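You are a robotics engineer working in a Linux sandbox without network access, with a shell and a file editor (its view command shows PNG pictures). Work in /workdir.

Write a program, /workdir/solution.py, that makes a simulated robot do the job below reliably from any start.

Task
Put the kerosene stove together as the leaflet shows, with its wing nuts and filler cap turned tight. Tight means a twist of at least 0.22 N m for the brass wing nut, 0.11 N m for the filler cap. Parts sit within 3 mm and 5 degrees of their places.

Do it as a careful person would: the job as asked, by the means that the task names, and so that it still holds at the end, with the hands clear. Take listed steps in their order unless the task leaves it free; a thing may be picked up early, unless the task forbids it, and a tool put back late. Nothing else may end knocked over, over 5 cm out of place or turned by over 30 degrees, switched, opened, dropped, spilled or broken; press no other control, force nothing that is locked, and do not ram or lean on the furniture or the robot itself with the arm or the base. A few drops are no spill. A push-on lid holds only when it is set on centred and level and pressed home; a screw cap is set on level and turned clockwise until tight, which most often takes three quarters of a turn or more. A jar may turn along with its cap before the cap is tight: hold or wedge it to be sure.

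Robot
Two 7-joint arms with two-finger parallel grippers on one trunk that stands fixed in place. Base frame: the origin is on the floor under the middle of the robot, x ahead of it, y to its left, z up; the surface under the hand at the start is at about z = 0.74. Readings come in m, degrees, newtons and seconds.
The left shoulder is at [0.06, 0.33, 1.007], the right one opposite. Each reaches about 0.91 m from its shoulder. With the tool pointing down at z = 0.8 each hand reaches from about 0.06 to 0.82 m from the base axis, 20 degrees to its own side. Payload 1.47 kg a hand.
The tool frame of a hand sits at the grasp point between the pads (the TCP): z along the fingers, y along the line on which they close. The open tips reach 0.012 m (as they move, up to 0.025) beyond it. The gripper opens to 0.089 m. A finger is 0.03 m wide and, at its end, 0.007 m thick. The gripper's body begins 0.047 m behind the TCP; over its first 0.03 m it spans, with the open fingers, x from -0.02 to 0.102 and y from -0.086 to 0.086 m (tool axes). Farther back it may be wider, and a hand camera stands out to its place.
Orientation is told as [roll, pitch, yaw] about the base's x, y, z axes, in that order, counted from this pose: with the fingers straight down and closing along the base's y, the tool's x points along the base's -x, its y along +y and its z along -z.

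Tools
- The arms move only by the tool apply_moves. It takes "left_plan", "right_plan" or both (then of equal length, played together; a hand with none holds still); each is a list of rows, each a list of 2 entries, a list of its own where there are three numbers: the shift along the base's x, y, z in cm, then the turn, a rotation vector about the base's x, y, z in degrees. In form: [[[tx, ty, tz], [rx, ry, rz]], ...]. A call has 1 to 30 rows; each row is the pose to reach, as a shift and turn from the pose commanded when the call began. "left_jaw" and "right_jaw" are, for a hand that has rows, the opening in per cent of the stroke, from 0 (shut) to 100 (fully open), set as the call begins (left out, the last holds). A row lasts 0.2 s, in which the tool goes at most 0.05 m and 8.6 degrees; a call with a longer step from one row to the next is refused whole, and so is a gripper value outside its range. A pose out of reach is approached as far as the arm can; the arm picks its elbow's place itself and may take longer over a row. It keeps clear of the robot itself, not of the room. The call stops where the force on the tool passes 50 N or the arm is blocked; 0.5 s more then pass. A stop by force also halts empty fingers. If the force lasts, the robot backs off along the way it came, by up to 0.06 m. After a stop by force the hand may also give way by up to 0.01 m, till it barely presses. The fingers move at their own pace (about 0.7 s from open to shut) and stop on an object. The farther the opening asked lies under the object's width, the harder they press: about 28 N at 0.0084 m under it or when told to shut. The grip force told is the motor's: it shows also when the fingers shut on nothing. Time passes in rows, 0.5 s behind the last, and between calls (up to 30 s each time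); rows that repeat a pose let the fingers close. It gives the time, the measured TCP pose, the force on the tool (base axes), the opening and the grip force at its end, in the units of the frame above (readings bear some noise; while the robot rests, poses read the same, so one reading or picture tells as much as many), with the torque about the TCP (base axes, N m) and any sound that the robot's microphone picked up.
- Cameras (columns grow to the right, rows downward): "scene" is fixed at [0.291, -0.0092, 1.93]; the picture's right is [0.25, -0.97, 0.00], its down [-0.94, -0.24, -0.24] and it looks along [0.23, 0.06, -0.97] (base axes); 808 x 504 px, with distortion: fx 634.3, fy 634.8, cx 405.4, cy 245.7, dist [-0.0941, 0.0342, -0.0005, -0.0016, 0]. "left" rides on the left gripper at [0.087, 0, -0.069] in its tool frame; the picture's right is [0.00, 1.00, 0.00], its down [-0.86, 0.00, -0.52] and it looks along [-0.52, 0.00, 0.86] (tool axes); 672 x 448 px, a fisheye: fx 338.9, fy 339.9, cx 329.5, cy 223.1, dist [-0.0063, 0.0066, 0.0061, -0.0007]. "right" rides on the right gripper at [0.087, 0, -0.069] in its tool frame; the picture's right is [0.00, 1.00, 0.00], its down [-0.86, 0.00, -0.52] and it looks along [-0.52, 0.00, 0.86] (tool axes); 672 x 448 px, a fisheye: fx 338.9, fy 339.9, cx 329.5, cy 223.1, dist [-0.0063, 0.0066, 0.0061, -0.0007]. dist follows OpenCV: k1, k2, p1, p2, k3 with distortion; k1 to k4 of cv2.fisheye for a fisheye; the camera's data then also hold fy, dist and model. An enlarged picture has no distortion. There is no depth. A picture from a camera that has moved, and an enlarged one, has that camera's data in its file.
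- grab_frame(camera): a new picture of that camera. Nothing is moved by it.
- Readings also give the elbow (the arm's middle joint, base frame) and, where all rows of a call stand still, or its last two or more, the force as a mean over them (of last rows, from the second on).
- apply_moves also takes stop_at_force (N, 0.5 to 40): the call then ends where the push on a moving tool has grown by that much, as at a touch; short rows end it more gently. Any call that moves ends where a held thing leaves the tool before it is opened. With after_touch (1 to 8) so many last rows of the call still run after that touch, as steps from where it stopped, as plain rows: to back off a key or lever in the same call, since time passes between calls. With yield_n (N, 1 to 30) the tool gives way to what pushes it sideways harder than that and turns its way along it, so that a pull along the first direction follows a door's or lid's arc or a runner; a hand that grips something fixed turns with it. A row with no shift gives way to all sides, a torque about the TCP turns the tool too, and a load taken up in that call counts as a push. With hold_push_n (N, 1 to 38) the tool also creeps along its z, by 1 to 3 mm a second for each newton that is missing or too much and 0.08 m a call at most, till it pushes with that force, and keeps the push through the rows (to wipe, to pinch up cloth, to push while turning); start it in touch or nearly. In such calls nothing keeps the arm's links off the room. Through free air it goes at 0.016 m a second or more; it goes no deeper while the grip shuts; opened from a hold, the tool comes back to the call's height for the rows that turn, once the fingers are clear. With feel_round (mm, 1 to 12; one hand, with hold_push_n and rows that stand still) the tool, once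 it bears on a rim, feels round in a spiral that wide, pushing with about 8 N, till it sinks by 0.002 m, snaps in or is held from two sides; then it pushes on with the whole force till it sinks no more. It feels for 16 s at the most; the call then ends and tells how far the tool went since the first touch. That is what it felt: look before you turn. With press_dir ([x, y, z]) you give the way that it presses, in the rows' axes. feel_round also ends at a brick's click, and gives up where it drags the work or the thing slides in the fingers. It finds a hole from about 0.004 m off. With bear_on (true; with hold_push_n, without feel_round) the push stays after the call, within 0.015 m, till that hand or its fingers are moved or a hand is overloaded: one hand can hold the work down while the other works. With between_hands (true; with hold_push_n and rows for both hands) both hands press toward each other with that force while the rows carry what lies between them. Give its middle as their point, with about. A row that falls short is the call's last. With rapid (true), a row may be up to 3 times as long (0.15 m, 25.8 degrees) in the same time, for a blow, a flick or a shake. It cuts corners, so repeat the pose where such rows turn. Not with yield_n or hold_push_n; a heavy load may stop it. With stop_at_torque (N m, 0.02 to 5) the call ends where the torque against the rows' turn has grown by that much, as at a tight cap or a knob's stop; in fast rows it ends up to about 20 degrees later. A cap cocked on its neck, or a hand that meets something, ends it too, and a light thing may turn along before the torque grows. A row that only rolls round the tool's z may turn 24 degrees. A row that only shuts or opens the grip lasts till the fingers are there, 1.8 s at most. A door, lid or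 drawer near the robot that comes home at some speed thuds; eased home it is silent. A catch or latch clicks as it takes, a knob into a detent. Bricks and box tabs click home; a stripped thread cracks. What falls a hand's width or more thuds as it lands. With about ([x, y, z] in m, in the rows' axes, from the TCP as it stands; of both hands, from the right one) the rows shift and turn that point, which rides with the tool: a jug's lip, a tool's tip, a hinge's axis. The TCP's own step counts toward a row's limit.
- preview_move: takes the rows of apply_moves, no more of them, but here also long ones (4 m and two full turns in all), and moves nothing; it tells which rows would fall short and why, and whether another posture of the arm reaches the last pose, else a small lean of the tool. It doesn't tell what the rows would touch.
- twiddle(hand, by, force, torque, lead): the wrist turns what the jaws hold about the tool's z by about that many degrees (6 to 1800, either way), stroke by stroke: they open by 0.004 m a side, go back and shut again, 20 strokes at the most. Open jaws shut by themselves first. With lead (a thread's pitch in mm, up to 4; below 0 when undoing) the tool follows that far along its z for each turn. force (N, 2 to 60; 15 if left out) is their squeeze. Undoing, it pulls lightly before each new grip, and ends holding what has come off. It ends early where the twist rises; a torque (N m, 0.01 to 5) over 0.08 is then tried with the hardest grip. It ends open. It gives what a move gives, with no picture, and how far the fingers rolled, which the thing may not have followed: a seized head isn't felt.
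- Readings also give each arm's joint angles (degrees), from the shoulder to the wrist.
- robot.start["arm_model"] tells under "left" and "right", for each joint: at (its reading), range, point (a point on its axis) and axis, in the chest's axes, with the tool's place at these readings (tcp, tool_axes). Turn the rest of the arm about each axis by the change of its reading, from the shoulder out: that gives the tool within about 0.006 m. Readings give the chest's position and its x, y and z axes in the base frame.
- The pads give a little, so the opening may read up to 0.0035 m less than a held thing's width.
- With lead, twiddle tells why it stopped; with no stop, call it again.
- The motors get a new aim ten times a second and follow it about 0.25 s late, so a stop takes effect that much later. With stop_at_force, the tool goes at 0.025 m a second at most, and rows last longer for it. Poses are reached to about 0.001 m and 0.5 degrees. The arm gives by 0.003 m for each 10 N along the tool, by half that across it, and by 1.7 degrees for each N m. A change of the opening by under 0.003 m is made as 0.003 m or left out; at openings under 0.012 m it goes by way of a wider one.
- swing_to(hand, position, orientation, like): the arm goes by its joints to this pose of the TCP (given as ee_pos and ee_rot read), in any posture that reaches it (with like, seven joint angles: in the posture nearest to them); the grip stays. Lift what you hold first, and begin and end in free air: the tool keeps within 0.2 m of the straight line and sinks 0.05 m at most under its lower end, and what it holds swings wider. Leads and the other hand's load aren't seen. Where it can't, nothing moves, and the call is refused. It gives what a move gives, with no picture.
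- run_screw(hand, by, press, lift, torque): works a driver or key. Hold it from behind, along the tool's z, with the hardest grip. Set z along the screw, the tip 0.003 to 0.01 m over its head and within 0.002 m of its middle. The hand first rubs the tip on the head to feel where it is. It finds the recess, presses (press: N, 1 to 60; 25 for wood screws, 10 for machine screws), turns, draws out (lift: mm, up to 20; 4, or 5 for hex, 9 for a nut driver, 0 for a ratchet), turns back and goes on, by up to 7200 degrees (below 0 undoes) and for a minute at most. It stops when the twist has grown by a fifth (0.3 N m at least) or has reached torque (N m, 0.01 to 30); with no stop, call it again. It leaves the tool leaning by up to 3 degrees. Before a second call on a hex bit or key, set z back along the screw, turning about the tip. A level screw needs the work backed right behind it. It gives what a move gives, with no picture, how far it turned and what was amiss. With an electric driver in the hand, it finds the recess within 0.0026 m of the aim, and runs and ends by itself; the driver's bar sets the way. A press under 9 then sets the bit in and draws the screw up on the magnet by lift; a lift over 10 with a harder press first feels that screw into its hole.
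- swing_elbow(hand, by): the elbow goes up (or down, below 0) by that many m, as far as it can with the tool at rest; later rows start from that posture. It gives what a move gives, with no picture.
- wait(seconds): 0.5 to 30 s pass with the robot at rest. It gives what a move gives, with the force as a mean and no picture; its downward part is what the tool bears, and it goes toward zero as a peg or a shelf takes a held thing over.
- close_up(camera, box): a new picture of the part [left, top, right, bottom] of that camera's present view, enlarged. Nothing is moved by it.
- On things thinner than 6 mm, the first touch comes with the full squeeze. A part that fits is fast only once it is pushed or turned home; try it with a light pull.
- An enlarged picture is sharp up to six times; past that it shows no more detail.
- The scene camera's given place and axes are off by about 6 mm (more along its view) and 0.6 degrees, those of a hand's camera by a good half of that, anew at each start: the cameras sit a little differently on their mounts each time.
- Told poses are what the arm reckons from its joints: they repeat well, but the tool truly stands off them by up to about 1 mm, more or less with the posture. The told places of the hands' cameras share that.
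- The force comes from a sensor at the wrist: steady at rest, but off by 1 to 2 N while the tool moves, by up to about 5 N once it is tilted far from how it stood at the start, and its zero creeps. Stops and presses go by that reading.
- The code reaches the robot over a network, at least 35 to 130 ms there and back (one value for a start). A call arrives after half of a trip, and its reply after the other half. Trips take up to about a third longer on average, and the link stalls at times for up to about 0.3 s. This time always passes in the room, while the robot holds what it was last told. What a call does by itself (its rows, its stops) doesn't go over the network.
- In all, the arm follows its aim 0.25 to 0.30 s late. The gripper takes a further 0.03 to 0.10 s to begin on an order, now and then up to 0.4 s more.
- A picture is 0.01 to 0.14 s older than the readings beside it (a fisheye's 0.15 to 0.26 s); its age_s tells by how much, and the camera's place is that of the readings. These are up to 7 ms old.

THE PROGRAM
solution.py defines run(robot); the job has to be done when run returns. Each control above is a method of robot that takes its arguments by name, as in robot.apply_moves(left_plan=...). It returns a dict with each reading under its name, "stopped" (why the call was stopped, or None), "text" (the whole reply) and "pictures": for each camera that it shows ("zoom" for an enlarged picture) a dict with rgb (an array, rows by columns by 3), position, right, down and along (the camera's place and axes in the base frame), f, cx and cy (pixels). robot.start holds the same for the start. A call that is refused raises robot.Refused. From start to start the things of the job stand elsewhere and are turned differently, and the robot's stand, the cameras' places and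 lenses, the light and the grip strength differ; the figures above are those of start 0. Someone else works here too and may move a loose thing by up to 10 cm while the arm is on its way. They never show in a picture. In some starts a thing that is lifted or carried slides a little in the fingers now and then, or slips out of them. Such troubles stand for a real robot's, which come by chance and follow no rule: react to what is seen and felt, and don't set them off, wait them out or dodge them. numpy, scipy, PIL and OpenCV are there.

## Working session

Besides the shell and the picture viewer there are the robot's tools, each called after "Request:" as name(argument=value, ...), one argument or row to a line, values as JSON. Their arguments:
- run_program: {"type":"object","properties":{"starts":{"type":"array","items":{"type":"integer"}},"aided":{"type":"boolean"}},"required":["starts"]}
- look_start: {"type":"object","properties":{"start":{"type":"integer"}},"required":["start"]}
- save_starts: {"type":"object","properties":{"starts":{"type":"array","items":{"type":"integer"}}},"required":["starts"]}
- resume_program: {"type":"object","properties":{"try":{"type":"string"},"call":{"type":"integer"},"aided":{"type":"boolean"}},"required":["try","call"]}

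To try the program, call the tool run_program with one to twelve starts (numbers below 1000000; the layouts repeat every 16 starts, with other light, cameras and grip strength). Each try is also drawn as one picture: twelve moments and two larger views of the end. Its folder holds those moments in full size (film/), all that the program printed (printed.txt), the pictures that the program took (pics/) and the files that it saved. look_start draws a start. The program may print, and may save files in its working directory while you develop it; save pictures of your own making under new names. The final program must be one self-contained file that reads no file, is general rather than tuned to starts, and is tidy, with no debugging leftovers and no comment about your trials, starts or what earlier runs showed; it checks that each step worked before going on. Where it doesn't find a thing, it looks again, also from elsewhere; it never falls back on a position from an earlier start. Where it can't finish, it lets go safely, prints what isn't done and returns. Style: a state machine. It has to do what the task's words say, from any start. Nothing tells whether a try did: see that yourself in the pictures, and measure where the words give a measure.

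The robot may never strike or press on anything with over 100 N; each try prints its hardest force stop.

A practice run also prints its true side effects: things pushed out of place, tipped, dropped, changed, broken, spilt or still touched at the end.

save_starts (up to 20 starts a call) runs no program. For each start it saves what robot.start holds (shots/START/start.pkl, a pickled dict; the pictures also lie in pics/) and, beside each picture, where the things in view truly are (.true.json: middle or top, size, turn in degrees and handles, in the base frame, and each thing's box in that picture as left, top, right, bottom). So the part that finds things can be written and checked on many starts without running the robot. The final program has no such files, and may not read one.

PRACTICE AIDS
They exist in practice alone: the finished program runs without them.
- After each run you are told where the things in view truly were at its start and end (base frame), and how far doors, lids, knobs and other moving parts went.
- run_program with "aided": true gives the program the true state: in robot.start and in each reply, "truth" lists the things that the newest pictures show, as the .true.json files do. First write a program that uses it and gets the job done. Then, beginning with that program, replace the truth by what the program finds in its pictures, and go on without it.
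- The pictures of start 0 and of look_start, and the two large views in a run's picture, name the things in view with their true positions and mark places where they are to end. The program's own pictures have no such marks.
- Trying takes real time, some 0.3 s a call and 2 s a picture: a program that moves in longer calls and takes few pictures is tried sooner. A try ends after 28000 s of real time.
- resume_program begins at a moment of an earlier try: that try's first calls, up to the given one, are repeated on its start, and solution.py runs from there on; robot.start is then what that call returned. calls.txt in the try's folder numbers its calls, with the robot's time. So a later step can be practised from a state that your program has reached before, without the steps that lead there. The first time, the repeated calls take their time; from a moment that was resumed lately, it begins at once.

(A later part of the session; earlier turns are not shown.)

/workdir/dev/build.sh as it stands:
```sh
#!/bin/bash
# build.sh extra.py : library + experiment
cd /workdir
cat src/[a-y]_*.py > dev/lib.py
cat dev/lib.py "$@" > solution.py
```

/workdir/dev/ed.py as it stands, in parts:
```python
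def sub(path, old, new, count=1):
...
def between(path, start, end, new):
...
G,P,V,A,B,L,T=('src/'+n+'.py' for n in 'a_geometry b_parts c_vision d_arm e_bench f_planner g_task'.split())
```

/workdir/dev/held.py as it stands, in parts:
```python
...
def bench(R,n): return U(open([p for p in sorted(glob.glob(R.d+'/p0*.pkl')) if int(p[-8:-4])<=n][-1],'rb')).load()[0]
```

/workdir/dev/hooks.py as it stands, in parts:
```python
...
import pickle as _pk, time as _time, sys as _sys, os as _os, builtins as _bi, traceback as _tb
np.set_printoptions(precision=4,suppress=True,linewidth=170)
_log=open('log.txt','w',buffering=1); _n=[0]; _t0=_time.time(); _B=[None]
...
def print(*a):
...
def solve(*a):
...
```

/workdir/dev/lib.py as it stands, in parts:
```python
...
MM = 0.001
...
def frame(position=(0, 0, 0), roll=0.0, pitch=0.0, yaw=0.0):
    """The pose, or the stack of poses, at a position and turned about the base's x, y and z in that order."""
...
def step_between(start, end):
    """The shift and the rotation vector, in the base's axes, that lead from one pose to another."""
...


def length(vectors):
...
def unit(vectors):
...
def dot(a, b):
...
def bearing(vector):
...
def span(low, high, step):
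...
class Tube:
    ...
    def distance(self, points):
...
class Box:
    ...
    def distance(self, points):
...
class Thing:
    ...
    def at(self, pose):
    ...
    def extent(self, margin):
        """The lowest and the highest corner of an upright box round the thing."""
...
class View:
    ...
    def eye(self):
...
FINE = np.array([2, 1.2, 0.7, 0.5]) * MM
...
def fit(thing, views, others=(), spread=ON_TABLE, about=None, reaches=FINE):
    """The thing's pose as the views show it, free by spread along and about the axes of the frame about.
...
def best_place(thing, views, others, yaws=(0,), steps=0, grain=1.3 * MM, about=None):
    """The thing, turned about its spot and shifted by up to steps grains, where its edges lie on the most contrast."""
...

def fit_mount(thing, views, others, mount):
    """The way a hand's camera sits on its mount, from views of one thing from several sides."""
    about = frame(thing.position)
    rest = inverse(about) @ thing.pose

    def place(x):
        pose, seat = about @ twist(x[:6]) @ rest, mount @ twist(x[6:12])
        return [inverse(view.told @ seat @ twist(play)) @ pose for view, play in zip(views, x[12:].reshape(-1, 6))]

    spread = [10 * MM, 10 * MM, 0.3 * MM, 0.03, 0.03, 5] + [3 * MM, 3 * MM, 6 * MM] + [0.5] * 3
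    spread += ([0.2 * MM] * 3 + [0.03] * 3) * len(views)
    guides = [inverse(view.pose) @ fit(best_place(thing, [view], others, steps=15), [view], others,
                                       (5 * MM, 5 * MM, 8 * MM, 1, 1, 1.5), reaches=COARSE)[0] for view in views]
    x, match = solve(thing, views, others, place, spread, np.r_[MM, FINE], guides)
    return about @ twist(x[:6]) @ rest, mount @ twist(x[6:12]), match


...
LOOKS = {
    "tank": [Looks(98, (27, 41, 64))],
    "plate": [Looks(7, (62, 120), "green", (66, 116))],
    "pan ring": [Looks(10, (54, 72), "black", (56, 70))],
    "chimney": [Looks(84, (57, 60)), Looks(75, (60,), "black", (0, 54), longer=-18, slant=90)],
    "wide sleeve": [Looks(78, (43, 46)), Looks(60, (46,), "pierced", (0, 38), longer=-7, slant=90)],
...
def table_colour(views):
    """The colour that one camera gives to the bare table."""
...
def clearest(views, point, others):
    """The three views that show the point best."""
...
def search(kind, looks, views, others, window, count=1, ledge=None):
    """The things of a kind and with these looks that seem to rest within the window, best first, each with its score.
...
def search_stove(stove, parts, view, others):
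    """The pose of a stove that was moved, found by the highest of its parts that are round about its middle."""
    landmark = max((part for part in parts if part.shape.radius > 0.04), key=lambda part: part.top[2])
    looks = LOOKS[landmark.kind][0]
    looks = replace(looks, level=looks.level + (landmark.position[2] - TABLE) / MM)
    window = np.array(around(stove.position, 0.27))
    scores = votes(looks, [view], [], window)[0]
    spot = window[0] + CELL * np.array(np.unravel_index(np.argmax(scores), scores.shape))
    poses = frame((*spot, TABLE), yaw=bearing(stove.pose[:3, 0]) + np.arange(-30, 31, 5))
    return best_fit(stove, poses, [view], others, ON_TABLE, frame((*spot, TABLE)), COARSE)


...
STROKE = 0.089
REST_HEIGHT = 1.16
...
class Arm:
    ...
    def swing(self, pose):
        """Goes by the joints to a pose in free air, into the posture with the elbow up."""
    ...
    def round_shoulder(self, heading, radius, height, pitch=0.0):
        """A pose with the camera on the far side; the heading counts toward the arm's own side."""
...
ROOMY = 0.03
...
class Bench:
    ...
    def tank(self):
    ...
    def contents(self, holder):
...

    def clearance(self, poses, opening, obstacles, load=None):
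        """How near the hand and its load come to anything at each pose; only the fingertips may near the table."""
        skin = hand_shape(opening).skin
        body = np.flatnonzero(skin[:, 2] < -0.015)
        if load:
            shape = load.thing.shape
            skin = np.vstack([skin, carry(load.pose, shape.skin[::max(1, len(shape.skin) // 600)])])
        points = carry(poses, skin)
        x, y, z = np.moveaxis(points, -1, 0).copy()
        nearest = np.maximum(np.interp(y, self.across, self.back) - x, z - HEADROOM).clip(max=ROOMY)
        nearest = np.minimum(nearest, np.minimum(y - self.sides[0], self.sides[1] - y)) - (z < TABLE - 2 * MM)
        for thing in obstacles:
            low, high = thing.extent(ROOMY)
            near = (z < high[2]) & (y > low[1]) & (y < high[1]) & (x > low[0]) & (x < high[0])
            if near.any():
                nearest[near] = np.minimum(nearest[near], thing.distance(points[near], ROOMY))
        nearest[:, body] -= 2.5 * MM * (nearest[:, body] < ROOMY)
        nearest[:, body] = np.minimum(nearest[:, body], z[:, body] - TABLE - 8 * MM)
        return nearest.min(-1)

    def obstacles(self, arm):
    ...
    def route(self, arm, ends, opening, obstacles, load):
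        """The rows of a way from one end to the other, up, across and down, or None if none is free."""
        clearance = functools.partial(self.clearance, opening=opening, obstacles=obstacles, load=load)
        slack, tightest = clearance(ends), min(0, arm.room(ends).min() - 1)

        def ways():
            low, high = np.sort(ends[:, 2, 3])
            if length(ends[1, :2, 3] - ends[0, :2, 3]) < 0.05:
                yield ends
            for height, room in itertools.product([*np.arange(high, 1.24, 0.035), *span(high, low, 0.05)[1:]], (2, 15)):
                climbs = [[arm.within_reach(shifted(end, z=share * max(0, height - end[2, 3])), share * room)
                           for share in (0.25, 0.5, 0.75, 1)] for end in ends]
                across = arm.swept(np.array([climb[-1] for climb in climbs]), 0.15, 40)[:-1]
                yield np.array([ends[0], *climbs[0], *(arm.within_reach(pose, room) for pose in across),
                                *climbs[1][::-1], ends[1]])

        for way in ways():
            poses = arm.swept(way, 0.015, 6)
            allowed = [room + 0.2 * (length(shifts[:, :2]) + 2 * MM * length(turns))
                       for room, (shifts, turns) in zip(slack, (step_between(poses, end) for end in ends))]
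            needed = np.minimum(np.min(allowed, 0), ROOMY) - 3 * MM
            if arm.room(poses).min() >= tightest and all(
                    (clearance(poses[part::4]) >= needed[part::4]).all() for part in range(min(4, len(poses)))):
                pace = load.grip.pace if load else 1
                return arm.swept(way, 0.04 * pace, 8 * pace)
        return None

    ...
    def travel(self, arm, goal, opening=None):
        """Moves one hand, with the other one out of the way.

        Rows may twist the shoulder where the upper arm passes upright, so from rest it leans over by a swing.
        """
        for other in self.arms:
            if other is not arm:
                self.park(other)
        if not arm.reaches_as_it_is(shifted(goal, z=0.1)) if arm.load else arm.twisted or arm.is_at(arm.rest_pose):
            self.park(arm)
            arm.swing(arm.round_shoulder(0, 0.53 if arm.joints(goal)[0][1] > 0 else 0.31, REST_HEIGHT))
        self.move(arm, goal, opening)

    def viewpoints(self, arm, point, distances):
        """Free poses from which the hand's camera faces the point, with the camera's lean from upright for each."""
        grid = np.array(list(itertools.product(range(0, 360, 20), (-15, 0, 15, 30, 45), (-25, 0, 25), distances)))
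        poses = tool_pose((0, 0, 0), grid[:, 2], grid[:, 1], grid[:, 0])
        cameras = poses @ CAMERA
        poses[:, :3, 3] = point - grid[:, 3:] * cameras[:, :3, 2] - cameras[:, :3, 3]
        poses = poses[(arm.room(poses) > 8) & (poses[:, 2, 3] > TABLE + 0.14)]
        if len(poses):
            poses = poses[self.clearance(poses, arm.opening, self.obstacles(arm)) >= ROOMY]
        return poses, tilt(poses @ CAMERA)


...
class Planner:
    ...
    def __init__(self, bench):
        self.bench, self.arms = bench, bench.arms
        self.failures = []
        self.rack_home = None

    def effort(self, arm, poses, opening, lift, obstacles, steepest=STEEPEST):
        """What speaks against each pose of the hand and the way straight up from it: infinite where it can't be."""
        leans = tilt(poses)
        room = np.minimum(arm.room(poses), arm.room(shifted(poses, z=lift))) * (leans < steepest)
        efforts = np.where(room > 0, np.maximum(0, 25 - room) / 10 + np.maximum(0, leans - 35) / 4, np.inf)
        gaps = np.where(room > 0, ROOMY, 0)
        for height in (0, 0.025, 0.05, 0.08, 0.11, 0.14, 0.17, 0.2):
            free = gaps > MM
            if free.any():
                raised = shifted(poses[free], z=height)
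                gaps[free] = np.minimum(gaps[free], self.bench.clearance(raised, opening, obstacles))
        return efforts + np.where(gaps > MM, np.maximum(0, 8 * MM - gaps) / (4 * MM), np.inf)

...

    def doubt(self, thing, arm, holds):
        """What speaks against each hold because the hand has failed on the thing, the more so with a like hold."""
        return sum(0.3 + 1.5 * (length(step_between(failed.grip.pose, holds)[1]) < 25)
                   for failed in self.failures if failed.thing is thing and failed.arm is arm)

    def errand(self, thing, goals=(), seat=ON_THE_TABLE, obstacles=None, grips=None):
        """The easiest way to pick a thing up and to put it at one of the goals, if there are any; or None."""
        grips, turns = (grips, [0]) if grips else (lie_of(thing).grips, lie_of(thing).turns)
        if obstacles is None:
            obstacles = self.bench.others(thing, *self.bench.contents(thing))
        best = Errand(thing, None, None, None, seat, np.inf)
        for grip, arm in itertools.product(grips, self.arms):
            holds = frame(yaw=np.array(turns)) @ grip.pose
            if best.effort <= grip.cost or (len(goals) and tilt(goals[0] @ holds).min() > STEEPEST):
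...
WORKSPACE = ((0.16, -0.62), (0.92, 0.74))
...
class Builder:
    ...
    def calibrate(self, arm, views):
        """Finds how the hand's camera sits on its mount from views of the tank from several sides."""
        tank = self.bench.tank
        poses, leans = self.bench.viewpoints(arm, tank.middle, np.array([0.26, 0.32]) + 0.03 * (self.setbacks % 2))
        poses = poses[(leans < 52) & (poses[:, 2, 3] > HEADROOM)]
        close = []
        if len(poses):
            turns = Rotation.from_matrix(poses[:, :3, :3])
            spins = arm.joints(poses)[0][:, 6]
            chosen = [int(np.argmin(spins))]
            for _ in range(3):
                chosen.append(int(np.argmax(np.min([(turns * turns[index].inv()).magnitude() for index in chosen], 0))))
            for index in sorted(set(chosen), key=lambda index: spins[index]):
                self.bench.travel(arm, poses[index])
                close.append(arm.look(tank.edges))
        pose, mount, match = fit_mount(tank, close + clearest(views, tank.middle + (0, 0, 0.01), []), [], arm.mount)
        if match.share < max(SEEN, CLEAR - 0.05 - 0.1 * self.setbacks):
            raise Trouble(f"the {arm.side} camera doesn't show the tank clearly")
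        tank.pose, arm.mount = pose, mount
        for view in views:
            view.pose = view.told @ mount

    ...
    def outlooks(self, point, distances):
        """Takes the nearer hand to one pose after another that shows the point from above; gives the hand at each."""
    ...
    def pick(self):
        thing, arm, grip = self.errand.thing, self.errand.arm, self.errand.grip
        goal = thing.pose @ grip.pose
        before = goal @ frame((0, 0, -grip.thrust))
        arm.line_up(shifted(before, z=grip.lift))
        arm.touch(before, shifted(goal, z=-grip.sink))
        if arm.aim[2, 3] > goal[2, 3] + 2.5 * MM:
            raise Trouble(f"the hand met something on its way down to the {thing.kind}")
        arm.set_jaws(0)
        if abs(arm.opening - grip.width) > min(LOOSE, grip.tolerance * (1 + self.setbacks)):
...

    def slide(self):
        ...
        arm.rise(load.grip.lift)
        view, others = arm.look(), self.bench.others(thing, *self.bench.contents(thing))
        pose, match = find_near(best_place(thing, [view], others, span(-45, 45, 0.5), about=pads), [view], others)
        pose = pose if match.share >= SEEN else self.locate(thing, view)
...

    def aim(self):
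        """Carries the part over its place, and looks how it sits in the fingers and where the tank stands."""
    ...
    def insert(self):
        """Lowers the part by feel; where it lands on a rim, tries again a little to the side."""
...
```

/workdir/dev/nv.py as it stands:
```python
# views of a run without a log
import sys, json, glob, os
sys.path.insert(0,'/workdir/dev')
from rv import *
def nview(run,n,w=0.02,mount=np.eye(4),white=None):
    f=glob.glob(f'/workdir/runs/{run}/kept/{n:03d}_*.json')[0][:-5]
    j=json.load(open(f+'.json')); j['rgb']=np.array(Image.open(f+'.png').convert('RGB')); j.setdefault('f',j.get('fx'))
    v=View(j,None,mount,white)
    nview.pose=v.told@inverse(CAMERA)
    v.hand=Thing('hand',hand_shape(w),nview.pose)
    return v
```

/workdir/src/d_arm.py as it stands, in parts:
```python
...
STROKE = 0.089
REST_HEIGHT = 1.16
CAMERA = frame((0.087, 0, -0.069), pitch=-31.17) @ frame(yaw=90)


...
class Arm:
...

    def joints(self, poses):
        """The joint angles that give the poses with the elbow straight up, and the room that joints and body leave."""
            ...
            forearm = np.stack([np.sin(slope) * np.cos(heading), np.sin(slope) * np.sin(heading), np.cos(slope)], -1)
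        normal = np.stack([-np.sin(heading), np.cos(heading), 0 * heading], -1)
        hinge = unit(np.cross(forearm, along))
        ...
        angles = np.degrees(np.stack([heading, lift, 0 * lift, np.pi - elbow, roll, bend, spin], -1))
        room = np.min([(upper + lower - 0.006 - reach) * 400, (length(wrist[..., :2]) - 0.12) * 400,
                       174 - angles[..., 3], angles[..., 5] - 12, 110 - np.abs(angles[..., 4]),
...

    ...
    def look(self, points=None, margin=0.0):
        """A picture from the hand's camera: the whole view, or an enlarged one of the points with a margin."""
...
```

```bash
cd /workdir && cat > /tmp/e.py <<'EOF'
import sys; sys.path.insert(0,'/workdir/dev'); from ed import *
# forearm
between(A,'    def joints(self, poses):','        normal = np.stack([-np.sin(heading)','''    def posture(self, poses):
        """With the elbow straight up: the wrist's place from the shoulder, the forearm's direction, and their angles."""
        along = poses[..., :3, 2]
        hub = poses[..., :3, 3] - self.HAND[0] * along - self.shoulder
        upper, lower = math.hypot(*self.UPPER), math.hypot(*self.FOREARM)
        kinks = math.atan2(*self.UPPER[::-1]), math.atan2(*self.FOREARM[::-1])
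        forearm = unit(hub * (1, 1, 0))
        for _ in range(10):
            wrist = hub - self.HAND[1] * unit(forearm - dot(forearm, along)[..., None] * along)
            reach, heading = length(wrist), np.arctan2(wrist[..., 1], wrist[..., 0])
            elbow = np.arccos(np.clip((upper ** 2 + lower ** 2 - reach ** 2) / (2 * upper * lower), -1, 1)) - sum(kinks)
            lift = (np.arctan2(length(wrist[..., :2]), wrist[..., 2]) - kinks[0]
                    - np.arccos(np.clip((upper ** 2 + reach ** 2 - lower ** 2) / (2 * upper * reach), -1, 1)))
            slope = lift + np.pi - elbow
            forearm = np.stack([np.sin(slope) * np.cos(heading), np.sin(slope) * np.sin(heading), np.cos(slope)], -1)
        return wrist, forearm, (heading, lift, elbow)

    def forearm(self, poses):
        """For each pose, the middles of balls that cover the wrist and the near half of the forearm."""
        wrist, forearm, _ = self.posture(poses[:, None])
        hinge = unit(np.cross(forearm, poses[:, None, :3, 2]))
        back, aside = np.array(list(itertools.product(span(0, 0.18, 0.03), span(-0.05, 0.05, 0.025)))).T[..., None]
        return self.shoulder + wrist - back * forearm + aside * hinge

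    def joints(self, poses):
        """The joint angles that give the poses with the elbow straight up, and the room that joints and body leave."""
        across, along = poses[..., :3, 0], poses[..., :3, 2]
        hub = poses[..., :3, 3] - self.HAND[0] * along - self.shoulder
        wrist, forearm, (heading, lift, elbow) = self.posture(poses)
        offset, longest = unit(hub - wrist), math.hypot(*self.UPPER) + math.hypot(*self.FOREARM)
''')
sub(A,'(upper + lower - 0.006 - reach) * 400','(longest - 0.006 - length(wrist)) * 400')
sub(A,'REST_HEIGHT = 1.16\n','REST_HEIGHT = 1.16\nARM_RADIUS = 0.045\n')
sub(B,'''    def clearance(self, poses, opening, obstacles, load=None):
        """How near the hand and its load come to anything at each pose; only the fingertips may near the table."""''','''    def clearance(self, arm, poses, opening, obstacles, load=None):
        """How near forearm, hand and load come to anything at each pose; only the fingertips may near the table."""''')
sub(B,'''        return nearest.min(-1)
''','''        balls = arm.forearm(poses)
        gaps = [thing.distance(balls, ARM_RADIUS + ROOMY) - ARM_RADIUS
                for thing in obstacles if thing.extent(ARM_RADIUS + ROOMY)[1][2] > balls[..., 2].min()]
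        return np.hstack([nearest, *gaps]).min(-1)
''')
sub(B,'functools.partial(self.clearance, opening','functools.partial(self.clearance, arm, opening')
sub(B,'self.clearance(poses, arm.opening','self.clearance(arm, poses, arm.opening')
sub(L,'self.bench.clearance(raised,','self.bench.clearance(arm, raised,')
# blocked poses
sub(L,'''        self.failures = []
''','''        self.failures = []
        self.blocked = {arm: [] for arm in self.arms}
''')
between(L,'    def doubt(self','    def errand(self','''    def doubt(self, thing, arm, holds):
        """What speaks against each hold because the hand has failed on the thing, the more so with a like hold.

        A pose that the hand has twice been kept from isn't tried again.
        """
        steps = [step_between(pose, thing.pose @ holds) for pose in self.blocked[arm]]
        barred = sum((length(shifts) < 0.02) & (length(turns) < 25) for shifts, turns in steps) >= 2
        return np.where(barred, np.inf, sum(0.3 + 1.5 * (length(step_between(failed.grip.pose, holds)[1]) < 25)
                                            for failed in self.failures if failed.thing is thing and failed.arm is arm))

''')
sub(T,'''        if arm.aim[2, 3] > goal[2, 3] + 2.5 * MM:
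''','''        if arm.aim[2, 3] > goal[2, 3] + 2.5 * MM:
            self.planner.blocked[arm].append(goal)
''')
# the tank's turn
sub(V,'np.arange(-30, 31, 5))','np.arange(-55, 56, 5))')
sub(T,'''        view, others = arm.look(), self.bench.others(thing, *self.bench.contents(thing))
''','''        if thing is self.bench.tank:
            arm = next(self.outlooks(thing.top, (0.32, 0.4)), arm)
        view, others = arm.look(), self.bench.others(thing, *self.bench.contents(thing))
''')
sub(T,'''        pose, mount, match = fit_mount(tank, close + clearest(views, tank.middle + (0, 0, 0.01), []), [], arm.mount)
''','''        close += clearest(views, tank.middle + (0, 0, 0.01), [])
        fits = [fit_mount(tank.at(tank.pose @ frame(yaw=yaw)), close, arm.mount) for yaw in range(0, 360, 60)]
        pose, mount, match = max(fits, key=lambda fitted: fitted[2].share)
''')
sub(T,'''"""Finds how the hand's camera sits on its mount from views of the tank from several sides."""''','''"""Finds how the hand's camera sits on its mount from views of the tank from several sides.

        From afar the tank looks much the same after a sixth of a turn; these near views tell which way round it is.
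        """''')
sub(V,'def fit_mount(thing, views, others, mount):','def fit_mount(thing, views, mount):')
sub(V,'''fit(best_place(thing, [view], others, steps=15), [view], others,''','''fit(best_place(thing, [view], [], steps=15), [view], [],''')
sub(V,'solve(thing, views, others, place, spread, np.r_[MM, FINE], guides)','solve(thing, views, [], place, spread, np.r_[MM, FINE], guides)')
EOF
cat dev/ed.py; python /tmp/e.py && dev/build.sh dev/hooks.py && sed -n '/def posture/,/def room/p' src/d_arm.py | tail -26
```

```text
def sub(path, old, new, count=1):
    path='/workdir/'+path
    s=open(path).read()
    assert s.count(old)>=1, (path, old[:70])
    assert count!=1 or s.count(old)==1, ('multi', path, old[:70])
    open(path,'w').write(s.replace(old,new))
def between(path, start, end, new):
    path='/workdir/'+path
    s=open(path).read()
    assert s.count(start)==1, ('start', s.count(start), start)
    i=s.index(start); j=s.index(end,i+1) if end else len(s)
    open(path,'w').write(s[:i]+new+s[j:])
G,P,V,A,B,L,T=('src/'+n+'.py' for n in 'a_geometry b_parts c_vision d_arm e_bench f_planner g_task'.split())
        """For each pose, the middles of balls that cover the wrist and the near half of the forearm."""
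        wrist, forearm, _ = self.posture(poses[:, None])
        hinge = unit(np.cross(forearm, poses[:, None, :3, 2]))
        back, aside = np.array(list(itertools.product(span(0, 0.18, 0.03), span(-0.05, 0.05, 0.025)))).T[..., None]
        return self.shoulder + wrist - back * forearm + aside * hinge

    def joints(self, poses):
        """The joint angles that give the poses with the elbow straight up, and the room that joints and body leave."""
        across, along = poses[..., :3, 0], poses[..., :3, 2]
        hub = poses[..., :3, 3] - self.HAND[0] * along - self.shoulder
        wrist, forearm, (heading, lift, elbow) = self.posture(poses)
        offset, longest = unit(hub - wrist), math.hypot(*self.UPPER) + math.hypot(*self.FOREARM)
        normal = np.stack([-np.sin(heading), np.cos(heading), 0 * heading], -1)
        hinge = unit(np.cross(forearm, along))
        roll = np.arctan2(dot(np.cross(normal, hinge), forearm), dot(normal, hinge))
        bend = np.arccos(np.clip(dot(forearm, along), -1, 1))
        spin = np.arctan2(dot(np.cross(offset, across), along), dot(offset, across))
        angles = np.degrees(np.stack([heading, lift, 0 * lift, np.pi - elbow, roll, bend, spin], -1))
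        room = np.min([(longest - 0.006 - length(wrist)) * 400, (length(wrist[..., :2]) - 0.12) * 400,
                       174 - angles[..., 3], angles[..., 5] - 12, 110 - np.abs(angles[..., 4]),
                       152 - np.abs(angles[..., 6]), 110 - np.abs(angles[..., 0]),
                       (length((hub + self.shoulder) * (1, 0.4, 0)) - 0.1) * 400,
                       (length(hub[..., :2] + (0, 2 * self.shoulder[1])) - 0.25) * 250], 0)
        return angles * np.where(np.arange(7) % 2, 1, -self.outward), room

    def room(self, poses):
```

```bash
cd /workdir/dev && cat > /tmp/t3.py <<'EOF'
from nv import *
import time
def pics(run): return sorted({int(os.path.basename(f)[:3]) for f in glob.glob(f'/workdir/runs/{run}/kept/*.json')})[1:]
for run in sys.argv[1:]:
    ns=pics(run)
    L=[nview(run,n,STROKE) for n in ns[:5]]; R=[nview(run,n,STROKE) for n in ns[5:10]]
    for vs in (L,R):
        w=table_colour(vs)
        for v in vs: v.white=w
    found=search('tank',*LOOKS['tank'],L+R,[],WORKSPACE); tank=found[0][1]
    o=f'{run} found {bearing(tank.pose[:3,0]):.0f}'
    for vs,cl in ((R,ns[10:14]),(L,ns[14:18])):
        close=[nview(run,n,STROKE) for n in cl]+clearest(vs,tank.middle+(0,0,0.01),[])
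        t=time.time()
        fits=[fit_mount(tank.at(tank.pose@frame(yaw=y)),close,np.eye(4)) for y in range(0,360,60)]
        pose,mount,m=max(fits,key=lambda f:f[2].share)
        tank.pose=pose
        o+=f' | {bearing(pose[:3,0]):.0f} '+' '.join(f'{f[2].share:.2f}' for f in fits)+f' {time.time()-t:.0f}s'
    print(o,flush=True)
EOF
export PYTHONPATH=$PYTHONPATH:/workdir/dev; python /tmp/t3.py 052_start12{5,6,7,8,9} 052_start130 > /tmp/a.txt 2>&1 & python /tmp/t3.py 052_start13{1,2,3,4,5,6} > /tmp/b.txt 2>&1; wait; cat /tmp/a.txt /tmp/b.txt
```

```text
052_start125 found 152 | -90 0.71 0.59 0.77 0.60 0.71 0.59 21s | -90 0.82 0.59 0.75 0.59 0.75 0.58 18s
052_start126 found -93 | -92 0.84 0.58 0.78 0.58 0.77 0.59 12s | -92 0.76 0.53 0.71 0.53 0.70 0.54 18s
052_start127 found -94 | -94 0.85 0.62 0.77 0.62 0.78 0.62 15s | -94 0.84 0.61 0.78 0.61 0.78 0.61 17s
052_start128 found -74 | -74 0.87 0.61 0.81 0.62 0.80 0.62 17s | -74 0.85 0.61 0.80 0.62 0.80 0.61 24s
052_start129 found -89 | -88 0.82 0.58 0.76 0.58 0.76 0.59 18s | -88 0.84 0.62 0.78 0.62 0.78 0.62 23s
052_start130 found 177 | 178 0.83 0.61 0.76 0.61 0.75 0.61 12s | 178 0.84 0.61 0.77 0.61 0.77 0.61 17s
052_start131 found -90 | -90 0.89 0.61 0.81 0.61 0.81 0.62 11s | -90 0.83 0.62 0.77 0.62 0.76 0.62 21s
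052_start132 found -94 | -94 0.79 0.58 0.71 0.58 0.71 0.58 14s | -94 0.83 0.60 0.78 0.60 0.77 0.60 22s
052_start133 found -90 | -90 0.76 0.55 0.70 0.56 0.70 0.55 20s | -90 0.79 0.55 0.73 0.56 0.73 0.56 15s
052_start134 found -91 | -90 0.84 0.63 0.77 0.63 0.77 0.63 21s | -90 0.82 0.59 0.76 0.59 0.76 0.59 21s
052_start135 found -90 | -90 0.84 0.61 0.78 0.61 0.78 0.61 15s | -90 0.83 0.61 0.77 0.60 0.78 0.60 23s
052_start136 found -90 | -89 0.73 0.52 0.67 0.52 0.66 0.52 18s | -89 0.87 0.62 0.80 0.62 0.80 0.62 14s
```

```bash
cd /workdir/dev; (time python mock.py 64 65 66 67 68 69 70 71 > /tmp/mock_new_a.txt 2>&1) 2>&1 | grep real & python mock.py 72 73 74 75 76 77 78 79 > /tmp/mock_new_b.txt 2>&1; wait; python - <<'EOF'
import re,difflib
o=open('/tmp/mock_old_a.txt').readlines()+open('/tmp/mock_old_b.txt').readlines()
n=open('/tmp/mock_new_a.txt').readlines()+open('/tmp/mock_new_b.txt').readlines()
for a,b in zip(o,n):
    a,b=(re.sub(r' cpu\d+','',x).split() for x in (a,b))
    print(a[0],[(' '.join(a[i:j]),' '.join(b[k:l])) for t,i,j,k,l in difflib.SequenceMatcher(None,a,b).get_opcodes() if t!='equal'])
EOF
```

```text
real	4m55.147s
64 []
65 [('[dips:l6.9/15°', '[dips:l4.6/15°'), ('172] dips:r8.4/35°>48°', '222] dips:r10.7/35°>48°'), ('nut:l2.9(l220)', 'nut:l2.9(r220)')]
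66 []
67 []
68 []
69 []
70 []
71 [('[dips:l15.0/45°', '[dips:l1.2'), ('625] dips:r10.3/25°>58°', '287] dips:r10.5/35°>48°')]
72 [('[dips:l17.9/30°', '[dips:l18.8/30°'), ('677] dips:r8.8/35°>48°', '664] dips:r10.9/25°>58°')]
73 []
74 []
75 []
76 []
77 []
78 []
79 []
```

Request:
run_program(
  starts=[125,126,129,132],
)

```text
start 125: the program ran to its end; ended at 1554 s after 736 calls; force stops 0; side effects: none; picture: runs/053_start125/film.png
truly, at the start (base frame, m): stove tank middle [0.575, 0.05, 0.845], turned -90.0 degrees; stove wick middle [0.442, 0.409, 0.778], turned -95.0 degrees; stove wick middle [0.439, 0.377, 0.778], turned -95.0 degrees; stove wick middle [0.436, 0.346, 0.778], turned -95.0 degrees; stove wick middle [0.434, 0.314, 0.778], turned -95.0 degrees; stove wick middle [0.431, 0.282, 0.778], turned -95.0 degrees; stove wick middle [0.428, 0.25, 0.778], turned -95.0 degrees; fuel dipstick middle [0.375, 0.341, 0.746], turned -1.0 degrees; narrow flame sleeve middle [0.61, -0.355, 0.774], turned -68.0 degrees; flame spreader middle [0.635, -0.485, 0.754], turned 152.0 degrees; wide flame sleeve middle [0.429, -0.325, 0.779], turned -57.0 degrees; stove chimney middle [0.455, -0.149, 0.782], turned -95.0 degrees; stove top plate middle [0.626, 0.346, 0.746], turned -98.0 degrees; pan ring middle [0.665, -0.177, 0.76], turned -88.0 degrees; brass wing nut middle [0.427, 0.153, 0.749], turned 93.0 degrees; brass wing nut middle [0.426, 0.11, 0.749], turned 170.0 degrees
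truly, at the end (base frame, m): stove tank middle [0.57, 0.06, 0.845], turned -87.0 degrees; stove wick middle [0.572, 0.026, 0.83], turned -56.0 degrees; stove wick middle [0.601, 0.045, 0.83], turned -175.0 degrees; stove wick middle [0.599, 0.078, 0.83], turned 4.0 degrees; stove wick middle [0.568, 0.093, 0.83], turned 62.0 degrees; stove wick middle [0.542, 0.041, 0.83], turned -16.0 degrees; fuel dipstick middle [0.622, -0.019, 0.825], turned -147.0 degrees; narrow flame sleeve middle [0.57, 0.061, 0.872], turned 115.0 degrees; flame spreader middle [0.57, 0.062, 0.912], turned 94.0 degrees; wide flame sleeve middle [0.57, 0.06, 0.877], turned 65.0 degrees; stove chimney middle [0.57, 0.06, 0.88], turned -76.0 degrees; stove top plate middle [0.569, 0.059, 0.936], turned -87.0 degrees; pan ring middle [0.566, 0.051, 0.946], turned -105.0 degrees; brass wing nut middle [0.666, 0.065, 0.942], turned -15.0 degrees; brass wing nut middle [0.527, -0.026, 0.942], turned 38.0 degrees; brass wing nut middle [0.518, 0.14, 0.942], turned -76.0 degrees
#736 The stove is put together.

start 126: the program ran to its end; ended at 1570 s after 772 calls; force stops 0; side effects: none; picture: runs/053_start126/film.png
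truly, at the start (base frame, m): stove tank middle [0.653, 0.205, 0.845], turned -92.0 degrees; stove wick middle [0.411, 0.544, 0.778], turned -93.0 degrees; stove wick middle [0.409, 0.512, 0.778], turned -93.0 degrees; stove wick middle [0.408, 0.48, 0.778], turned -93.0 degrees; stove wick middle [0.406, 0.448, 0.778], turned -93.0 degrees; stove wick middle [0.405, 0.416, 0.778], turned -93.0 degrees; stove wick middle [0.403, 0.384, 0.778], turned -93.0 degrees; fuel dipstick middle [0.387, 0.653, 0.746], turned -76.0 degrees; narrow flame sleeve middle [0.557, -0.304, 0.774], turned -110.0 degrees; flame spreader middle [0.669, -0.261, 0.754], turned 165.0 degrees; wide flame sleeve middle [0.48, -0.134, 0.779], turned 87.0 degrees; stove chimney middle [0.434, 0.031, 0.782], turned -94.0 degrees; stove top plate middle [0.606, 0.599, 0.746], turned 174.0 degrees; pan ring middle [0.651, -0.026, 0.76], turned -93.0 degrees; brass wing nut middle [0.697, 0.365, 0.749], turned 173.0 degrees; brass wing nut middle [0.451, 0.18, 0.749], turned 140.0 degrees
truly, at the end (base frame, m): stove tank middle [0.614, 0.216, 0.845], turned -93.0 degrees; stove wick middle [0.612, 0.182, 0.83], turned -63.0 degrees; stove wick middle [0.643, 0.197, 0.83], turned 178.0 degrees; stove wick middle [0.644, 0.231, 0.83], turned -154.0 degrees; stove wick middle [0.584, 0.201, 0.83], turned -152.0 degrees; fuel dipstick middle [0.656, 0.131, 0.825], turned 161.0 degrees; narrow flame sleeve middle [0.614, 0.216, 0.872], turned 21.0 degrees; flame spreader middle [0.614, 0.216, 0.912], turned -63.0 degrees; wide flame sleeve middle [0.614, 0.216, 0.877], turned -98.0 degrees; stove chimney middle [0.615, 0.216, 0.88], turned -97.0 degrees; stove top plate middle [0.613, 0.217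, 0.936], turned 147.0 degrees; pan ring middle [0.609, 0.208, 0.946], turned -111.0 degrees; brass wing nut middle [0.571, 0.302, 0.942], turned -82.0 degrees; brass wing nut middle [0.71, 0.211, 0.942], turned 162.0 degrees; brass wing nut middle [0.561, 0.136, 0.942], turned 38.0 degrees; filler cap middle [0.521, 0.221, 0.811], turned 79.0 degrees
#196 Setback: swing_to was refused: it found no way there; nothing moved.
#771 The stove is put together.

start 129: the program ran to its end; ended at 1457 s after 717 calls; force stops 0; side effects: none; picture: runs/053_start129/film.png
truly, at the start (base frame, m): stove tank middle [0.411, 0.009, 0.845], turned -88.0 degrees; stove wick middle [0.299, 0.357, 0.778], turned -89.0 degrees; stove wick middle [0.299, 0.325, 0.778], turned -89.0 degrees; stove wick middle [0.299, 0.293, 0.778], turned -89.0 degrees; stove wick middle [0.3, 0.261, 0.778], turned -89.0 degrees; stove wick middle [0.3, 0.229, 0.778], turned -89.0 degrees; stove wick middle [0.3, 0.197, 0.778], turned -89.0 degrees; fuel dipstick middle [0.233, 0.414, 0.746], turned -82.0 degrees; narrow flame sleeve middle [0.406, -0.406, 0.774], turned 67.0 degrees; flame spreader middle [0.501, -0.43, 0.754], turned 51.0 degrees; wide flame sleeve middle [0.284, -0.437, 0.779], turned -92.0 degrees; stove chimney middle [0.301, -0.273, 0.782], turned -112.0 degrees; stove top plate middle [0.553, 0.31, 0.746], turned -166.0 degrees; pan ring middle [0.518, -0.229, 0.76], turned -84.0 degrees; brass wing nut middle [0.301, 0.428, 0.749], turned -2.0 degrees; brass wing nut middle [0.243, 0.109, 0.749], turned -87.0 degrees
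truly, at the end (base frame, m): stove tank middle [0.411, 0.009, 0.845], turned -89.0 degrees; stove wick middle [0.411, -0.025, 0.83], turned 92.0 degrees; stove wick middle [0.41, 0.043, 0.83], turned -89.0 degrees; stove wick middle [0.381, 0.025, 0.83], turned 92.0 degrees; stove wick middle [0.382, -0.009, 0.83], turned -149.0 degrees; fuel dipstick middle [0.46, -0.072, 0.825], turned -104.0 degrees; narrow flame sleeve middle [0.411, 0.008, 0.872], turned 25.0 degrees; flame spreader middle [0.411, 0.007, 0.912], turned -7.0 degrees; wide flame sleeve middle [0.41, 0.009, 0.877], turned 30.0 degrees; stove chimney middle [0.411, 0.008, 0.88], turned -66.0 degrees; stove top plate middle [0.41, 0.008, 0.936], turned -89.0 degrees; pan ring middle [0.408, -0.001, 0.946], turned -107.0 degrees; brass wing nut middle [0.361, 0.091, 0.942], turned -77.0 degrees; brass wing nut middle [0.507, 0.011, 0.942], turned 165.0 degrees; brass wing nut middle [0.365, -0.076, 0.942], turned -136.0 degrees; filler cap middle [0.318, 0.006, 0.811], turned 15.0 degrees
#717 The stove is put together.

start 132: the program ran to its end; ended at 1823 s after 842 calls; force stops 0; side effects: none; picture: runs/053_start132/film.png
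truly, at the start (base frame, m): stove tank middle [0.498, 0.05, 0.845], turned -94.0 degrees; stove wick middle [0.341, 0.406, 0.778], turned -88.0 degrees; stove wick middle [0.342, 0.374, 0.778], turned -88.0 degrees; stove wick middle [0.343, 0.342, 0.778], turned -88.0 degrees; stove wick middle [0.344, 0.31, 0.778], turned -88.0 degrees; stove wick middle [0.345, 0.278, 0.778], turned -88.0 degrees; stove wick middle [0.346, 0.246, 0.778], turned -88.0 degrees; fuel dipstick middle [0.312, 0.467, 0.746], turned 71.0 degrees; narrow flame sleeve middle [0.463, -0.431, 0.774], turned 41.0 degrees; flame spreader middle [0.551, -0.403, 0.754], turned 112.0 degrees; wide flame sleeve middle [0.342, -0.399, 0.779], turned 42.0 degrees; stove chimney middle [0.335, -0.161, 0.782], turned -95.0 degrees; stove top plate middle [0.583, 0.352, 0.746], turned -77.0 degrees; pan ring middle [0.552, -0.216, 0.76], turned -95.0 degrees; brass wing nut middle [0.409, 0.457, 0.749], turned -62.0 degrees; brass wing nut middle [0.33, 0.099, 0.749], turned 156.0 degrees
truly, at the end (base frame, m): stove tank middle [0.498, 0.05, 0.845], turned -94.0 degrees; stove wick middle [0.496, 0.016, 0.83], turned 85.0 degrees; stove wick middle [0.526, 0.031, 0.83], turned -3.0 degrees; stove wick middle [0.529, 0.065, 0.83], turned 25.0 degrees; stove wick middle [0.5, 0.084, 0.83], turned -93.0 degrees; stove wick middle [0.47, 0.069, 0.83], turned 87.0 degrees; stove wick middle [0.468, 0.035, 0.83], turned 65.0 degrees; fuel dipstick middle [0.54, -0.035, 0.825], turned 177.0 degrees; narrow flame sleeve middle [0.499, 0.05, 0.872], turned 53.0 degrees; flame spreader middle [0.499, 0.05, 0.912], turned 154.0 degrees; wide flame sleeve middle [0.498, 0.049, 0.877], turned -141.0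 degrees; stove chimney middle [0.499, 0.05, 0.88], turned -24.0 degrees; stove top plate middle [0.499, 0.05, 0.936], turned 146.0 degrees; pan ring middle [0.506, 0.045, 0.946], turned -40.0 degrees; brass wing nut middle [0.455, 0.136, 0.942], turned 88.0 degrees; brass wing nut middle [0.594, 0.044, 0.942], turned 160.0 degrees
#78 Setback: swing_to was refused: it found no way there; nothing moved.
#78 Setback: swing_to was refused: it found no way there; nothing moved.
#168 Setback: the wick didn't come up with the hand.
#203 Setback: the fingers didn't close on the wick as they should.
#232 Setback: the wick didn't come up with the hand.
#434 Setback: the chimney didn't come up with the hand.
solution.py:2045: UserWarning: Gimbal lock detected. Setting third angle to zero since it is not possible to uniquely determine all angles.
  for entry in search(kind, looks, views, self.bench.things, area, self.missing(kind), ledge)]
#840 The stove is put together.
```

```bash
cd /workdir; for d in runs/053_*; do cp -al $d/pics $d/kept; done; f(){ awk -v a=$2 -v b=$3 '/^#[0-9]+ /{n=substr($1,2)+0} n>=a&&n<=b' runs/$1/log.txt | grep -E "^#|>>|errand" | sed -E 's/ F[-0-9.,]+ T[-0-9.,]+//' | cut -c1-150; }; f 053_start132 75 81; echo; f 053_start126 194 199; echo; grep -E "^#[0-9]+ t[0-9]+ r" runs/053_start132/log.txt | awk '{n=substr($1,2)+0} n<78' | tail -2 | sed -E 's/ F[-0-9.,]+ T[-0-9.,]+//'; grep -E "^#[0-9]+ t[0-9]+ r" runs/053_start126/log.txt | awk '{n=substr($1,2)+0} n<196' | tail -2 | sed -E 's/ F[-0-9.,]+ T[-0-9.,]+//'; grep -l "swing_to was refused" runs/*/printed.txt
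```

```text
#75 t198 l20 force=4 P342.1,375.3,818.3 R-0.1,0.1,91.4 w21.6/0  | q -122,55,107,160,-62,63,-53
#76 t199 l1 jaw=0 P342.1,375.3,818.3 R-0.2,0.1,91.4 w8.0/28  | q -122,55,107,160,-62,63,-53
#77 t201 l7  P341.4,375.2,913.5 R-0.1,0.1,91.4 w8.0/28  | q -125,62,125,153,-47,79,-56
#78 t206 l21  P348.1,446.1,1160.4 R0.1,0.0,-158.0 w8.0/27  | q -147,38,147,111,-20,102,24
>> Setback: swing_to was refused: it found no way there; nothing moved.
>> Setback: swing_to was refused: it found no way there; nothing moved.
#79 t211 l19  P285.7,44.0,906.2 R-0.1,0.2,-105.0 w8.0/28  | q -96,18,149,143,-12,53,136
#81 t213 l6  P285.1,44.3,825.1 R0.1,0.0,-105.1 w8.0/28  | q -92,7,143,150,-7,36,132

#194 t403 l1 jaw=0 P366.2,648.2,770.3 R-0.1,34.9,-169.0 w14.5/28  | q -143,71,71,143,-103,30,16
#195 t405 l7  P366.0,647.8,865.1 R-0.1,34.9,-169.0 w14.5/28  | q -152,67,90,147,-82,36,7
#196 t408 l14  P347.0,445.6,1160.7 R0.0,-0.2,-157.9 w14.5/28  | q -147,38,148,111,-20,102,24
>> Setback: swing_to was refused: it found no way there; nothing moved.
#197 t413 lswing_to  P590.1,330.0,1160.4 R0.2,-0.1,180.0 w14.5/28  | q -2,16,3,65,-1,99,0
#198 t418 l21  P645.0,112.7,1024.3 R0.4,-48.6,56.5 w14.5/28  | q 27,30,13,79,-55,84,-72

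#34 t67 r13  P523.5,-73.5,1023.2 R0.1,-15.0,99.7 w88.8/0  | q 44,7,-22,101,19,70,96
#36 t83 r16  P347.1,-446.0,1159.5 R-0.1,-0.1,157.9 w88.8/0  | q 30,-37,-31,111,-19,101,22
#34 t63 r9  P580.4,111.1,1031.7 R-25.1,-0.1,99.9 w88.8/0  | q 72,30,-38,81,6,53,119
#36 t78 r21  P347.5,-446.4,1159.8 R-0.2,0.0,157.9 w88.8/0  | q 42,-43,-36,110,-24,105,29
runs/052_start132/printed.txt
runs/053_start126/printed.txt
runs/053_start132/printed.txt
```

```bash
cd /workdir; python - <<'EOF'
import re,glob,collections
C=collections.Counter()
for f in sorted(glob.glob('runs/04[5-9]*/log.txt')+glob.glob('runs/05*/log.txt')):
    last={}
    for l in open(f):
        m=re.match(r'#(\d+) t(\d+) ([lr])(\S*) .*?P(\S+) R.* w([\d.]+)/(\d+).*\| q (\S+)',l)
        if m:
            q=list(map(float,m[8].split(',')))
            if m[4]=='swing_to' and m[3] in last and abs(last[m[3]][0])>95 and int(m[1])>6:
                print(f[5:-8],m[1],m[3],last[m[3]][:3],'->',m[5],q[:3],'grip',m[7],int(m[2])-t)
            last[m[3]]=q; t=int(m[2])
EOF
```

```text
046_start88 737 r [-125.0, 50.0, 141.0] -> 590.2,-330.2,1160.2 [0.0, 15.0, 0.0] grip 0 4
046_start90 176 l [-146.0, 39.0, 147.0] -> 369.8,330.6,1160.4 [-0.0, -29.0, 0.0] grip 0 4
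050_start114 334 r [-146.0, 39.0, 147.0] -> 369.6,-330.0,1159.9 [-0.0, -29.0, 0.0] grip 0 4
050_start115 762 r [-124.0, 50.0, 141.0] -> 590.0,-329.7,1160.2 [-0.0, 15.0, 0.0] grip 0 4
053_start126 197 l [-147.0, 38.0, 148.0] -> 590.1,330.0,1160.4 [-2.0, 16.0, 3.0] grip 28 5
053_start132 106 l [-104.0, 64.0, 141.0] -> 370.3,330.4,1160.6 [-0.0, -29.0, 0.0] grip 0 4
```

```bash
cd /workdir && cat > /tmp/e.py <<'EOF'
import sys; sys.path.insert(0,'/workdir/dev'); from ed import *
sub(B,'''            arm.swing(arm.round_shoulder(0, 0.53 if arm.joints(goal)[0][1] > 0 else 0.31, REST_HEIGHT))
''','''            forward = arm.joints(goal)[0][1] > 0
            if arm.twisted or not forward:
                arm.swing(arm.round_shoulder(0, 0.31, REST_HEIGHT))
            if forward:
                arm.swing(arm.round_shoulder(0, 0.53, REST_HEIGHT))
''')
sub('dev/hooks.py',"np.set_printoptions(precision=4","import warnings as _w; _w.filterwarnings('ignore',message='Gimbal')\nnp.set_printoptions(precision=4")
EOF
python /tmp/e.py && dev/build.sh dev/hooks.py && cp -r src bak/src_054 && awk 'length>120' dev/lib.py; grep -n "as_euler" dev/lib.py
```

```text
        """With the elbow straight up: the wrist's place from the shoulder, the forearm's direction, and their angles."""
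115:    return Rotation.from_matrix((pose @ FINGERS_DOWN)[..., :3, :3]).as_euler("xyz", degrees=True)
```

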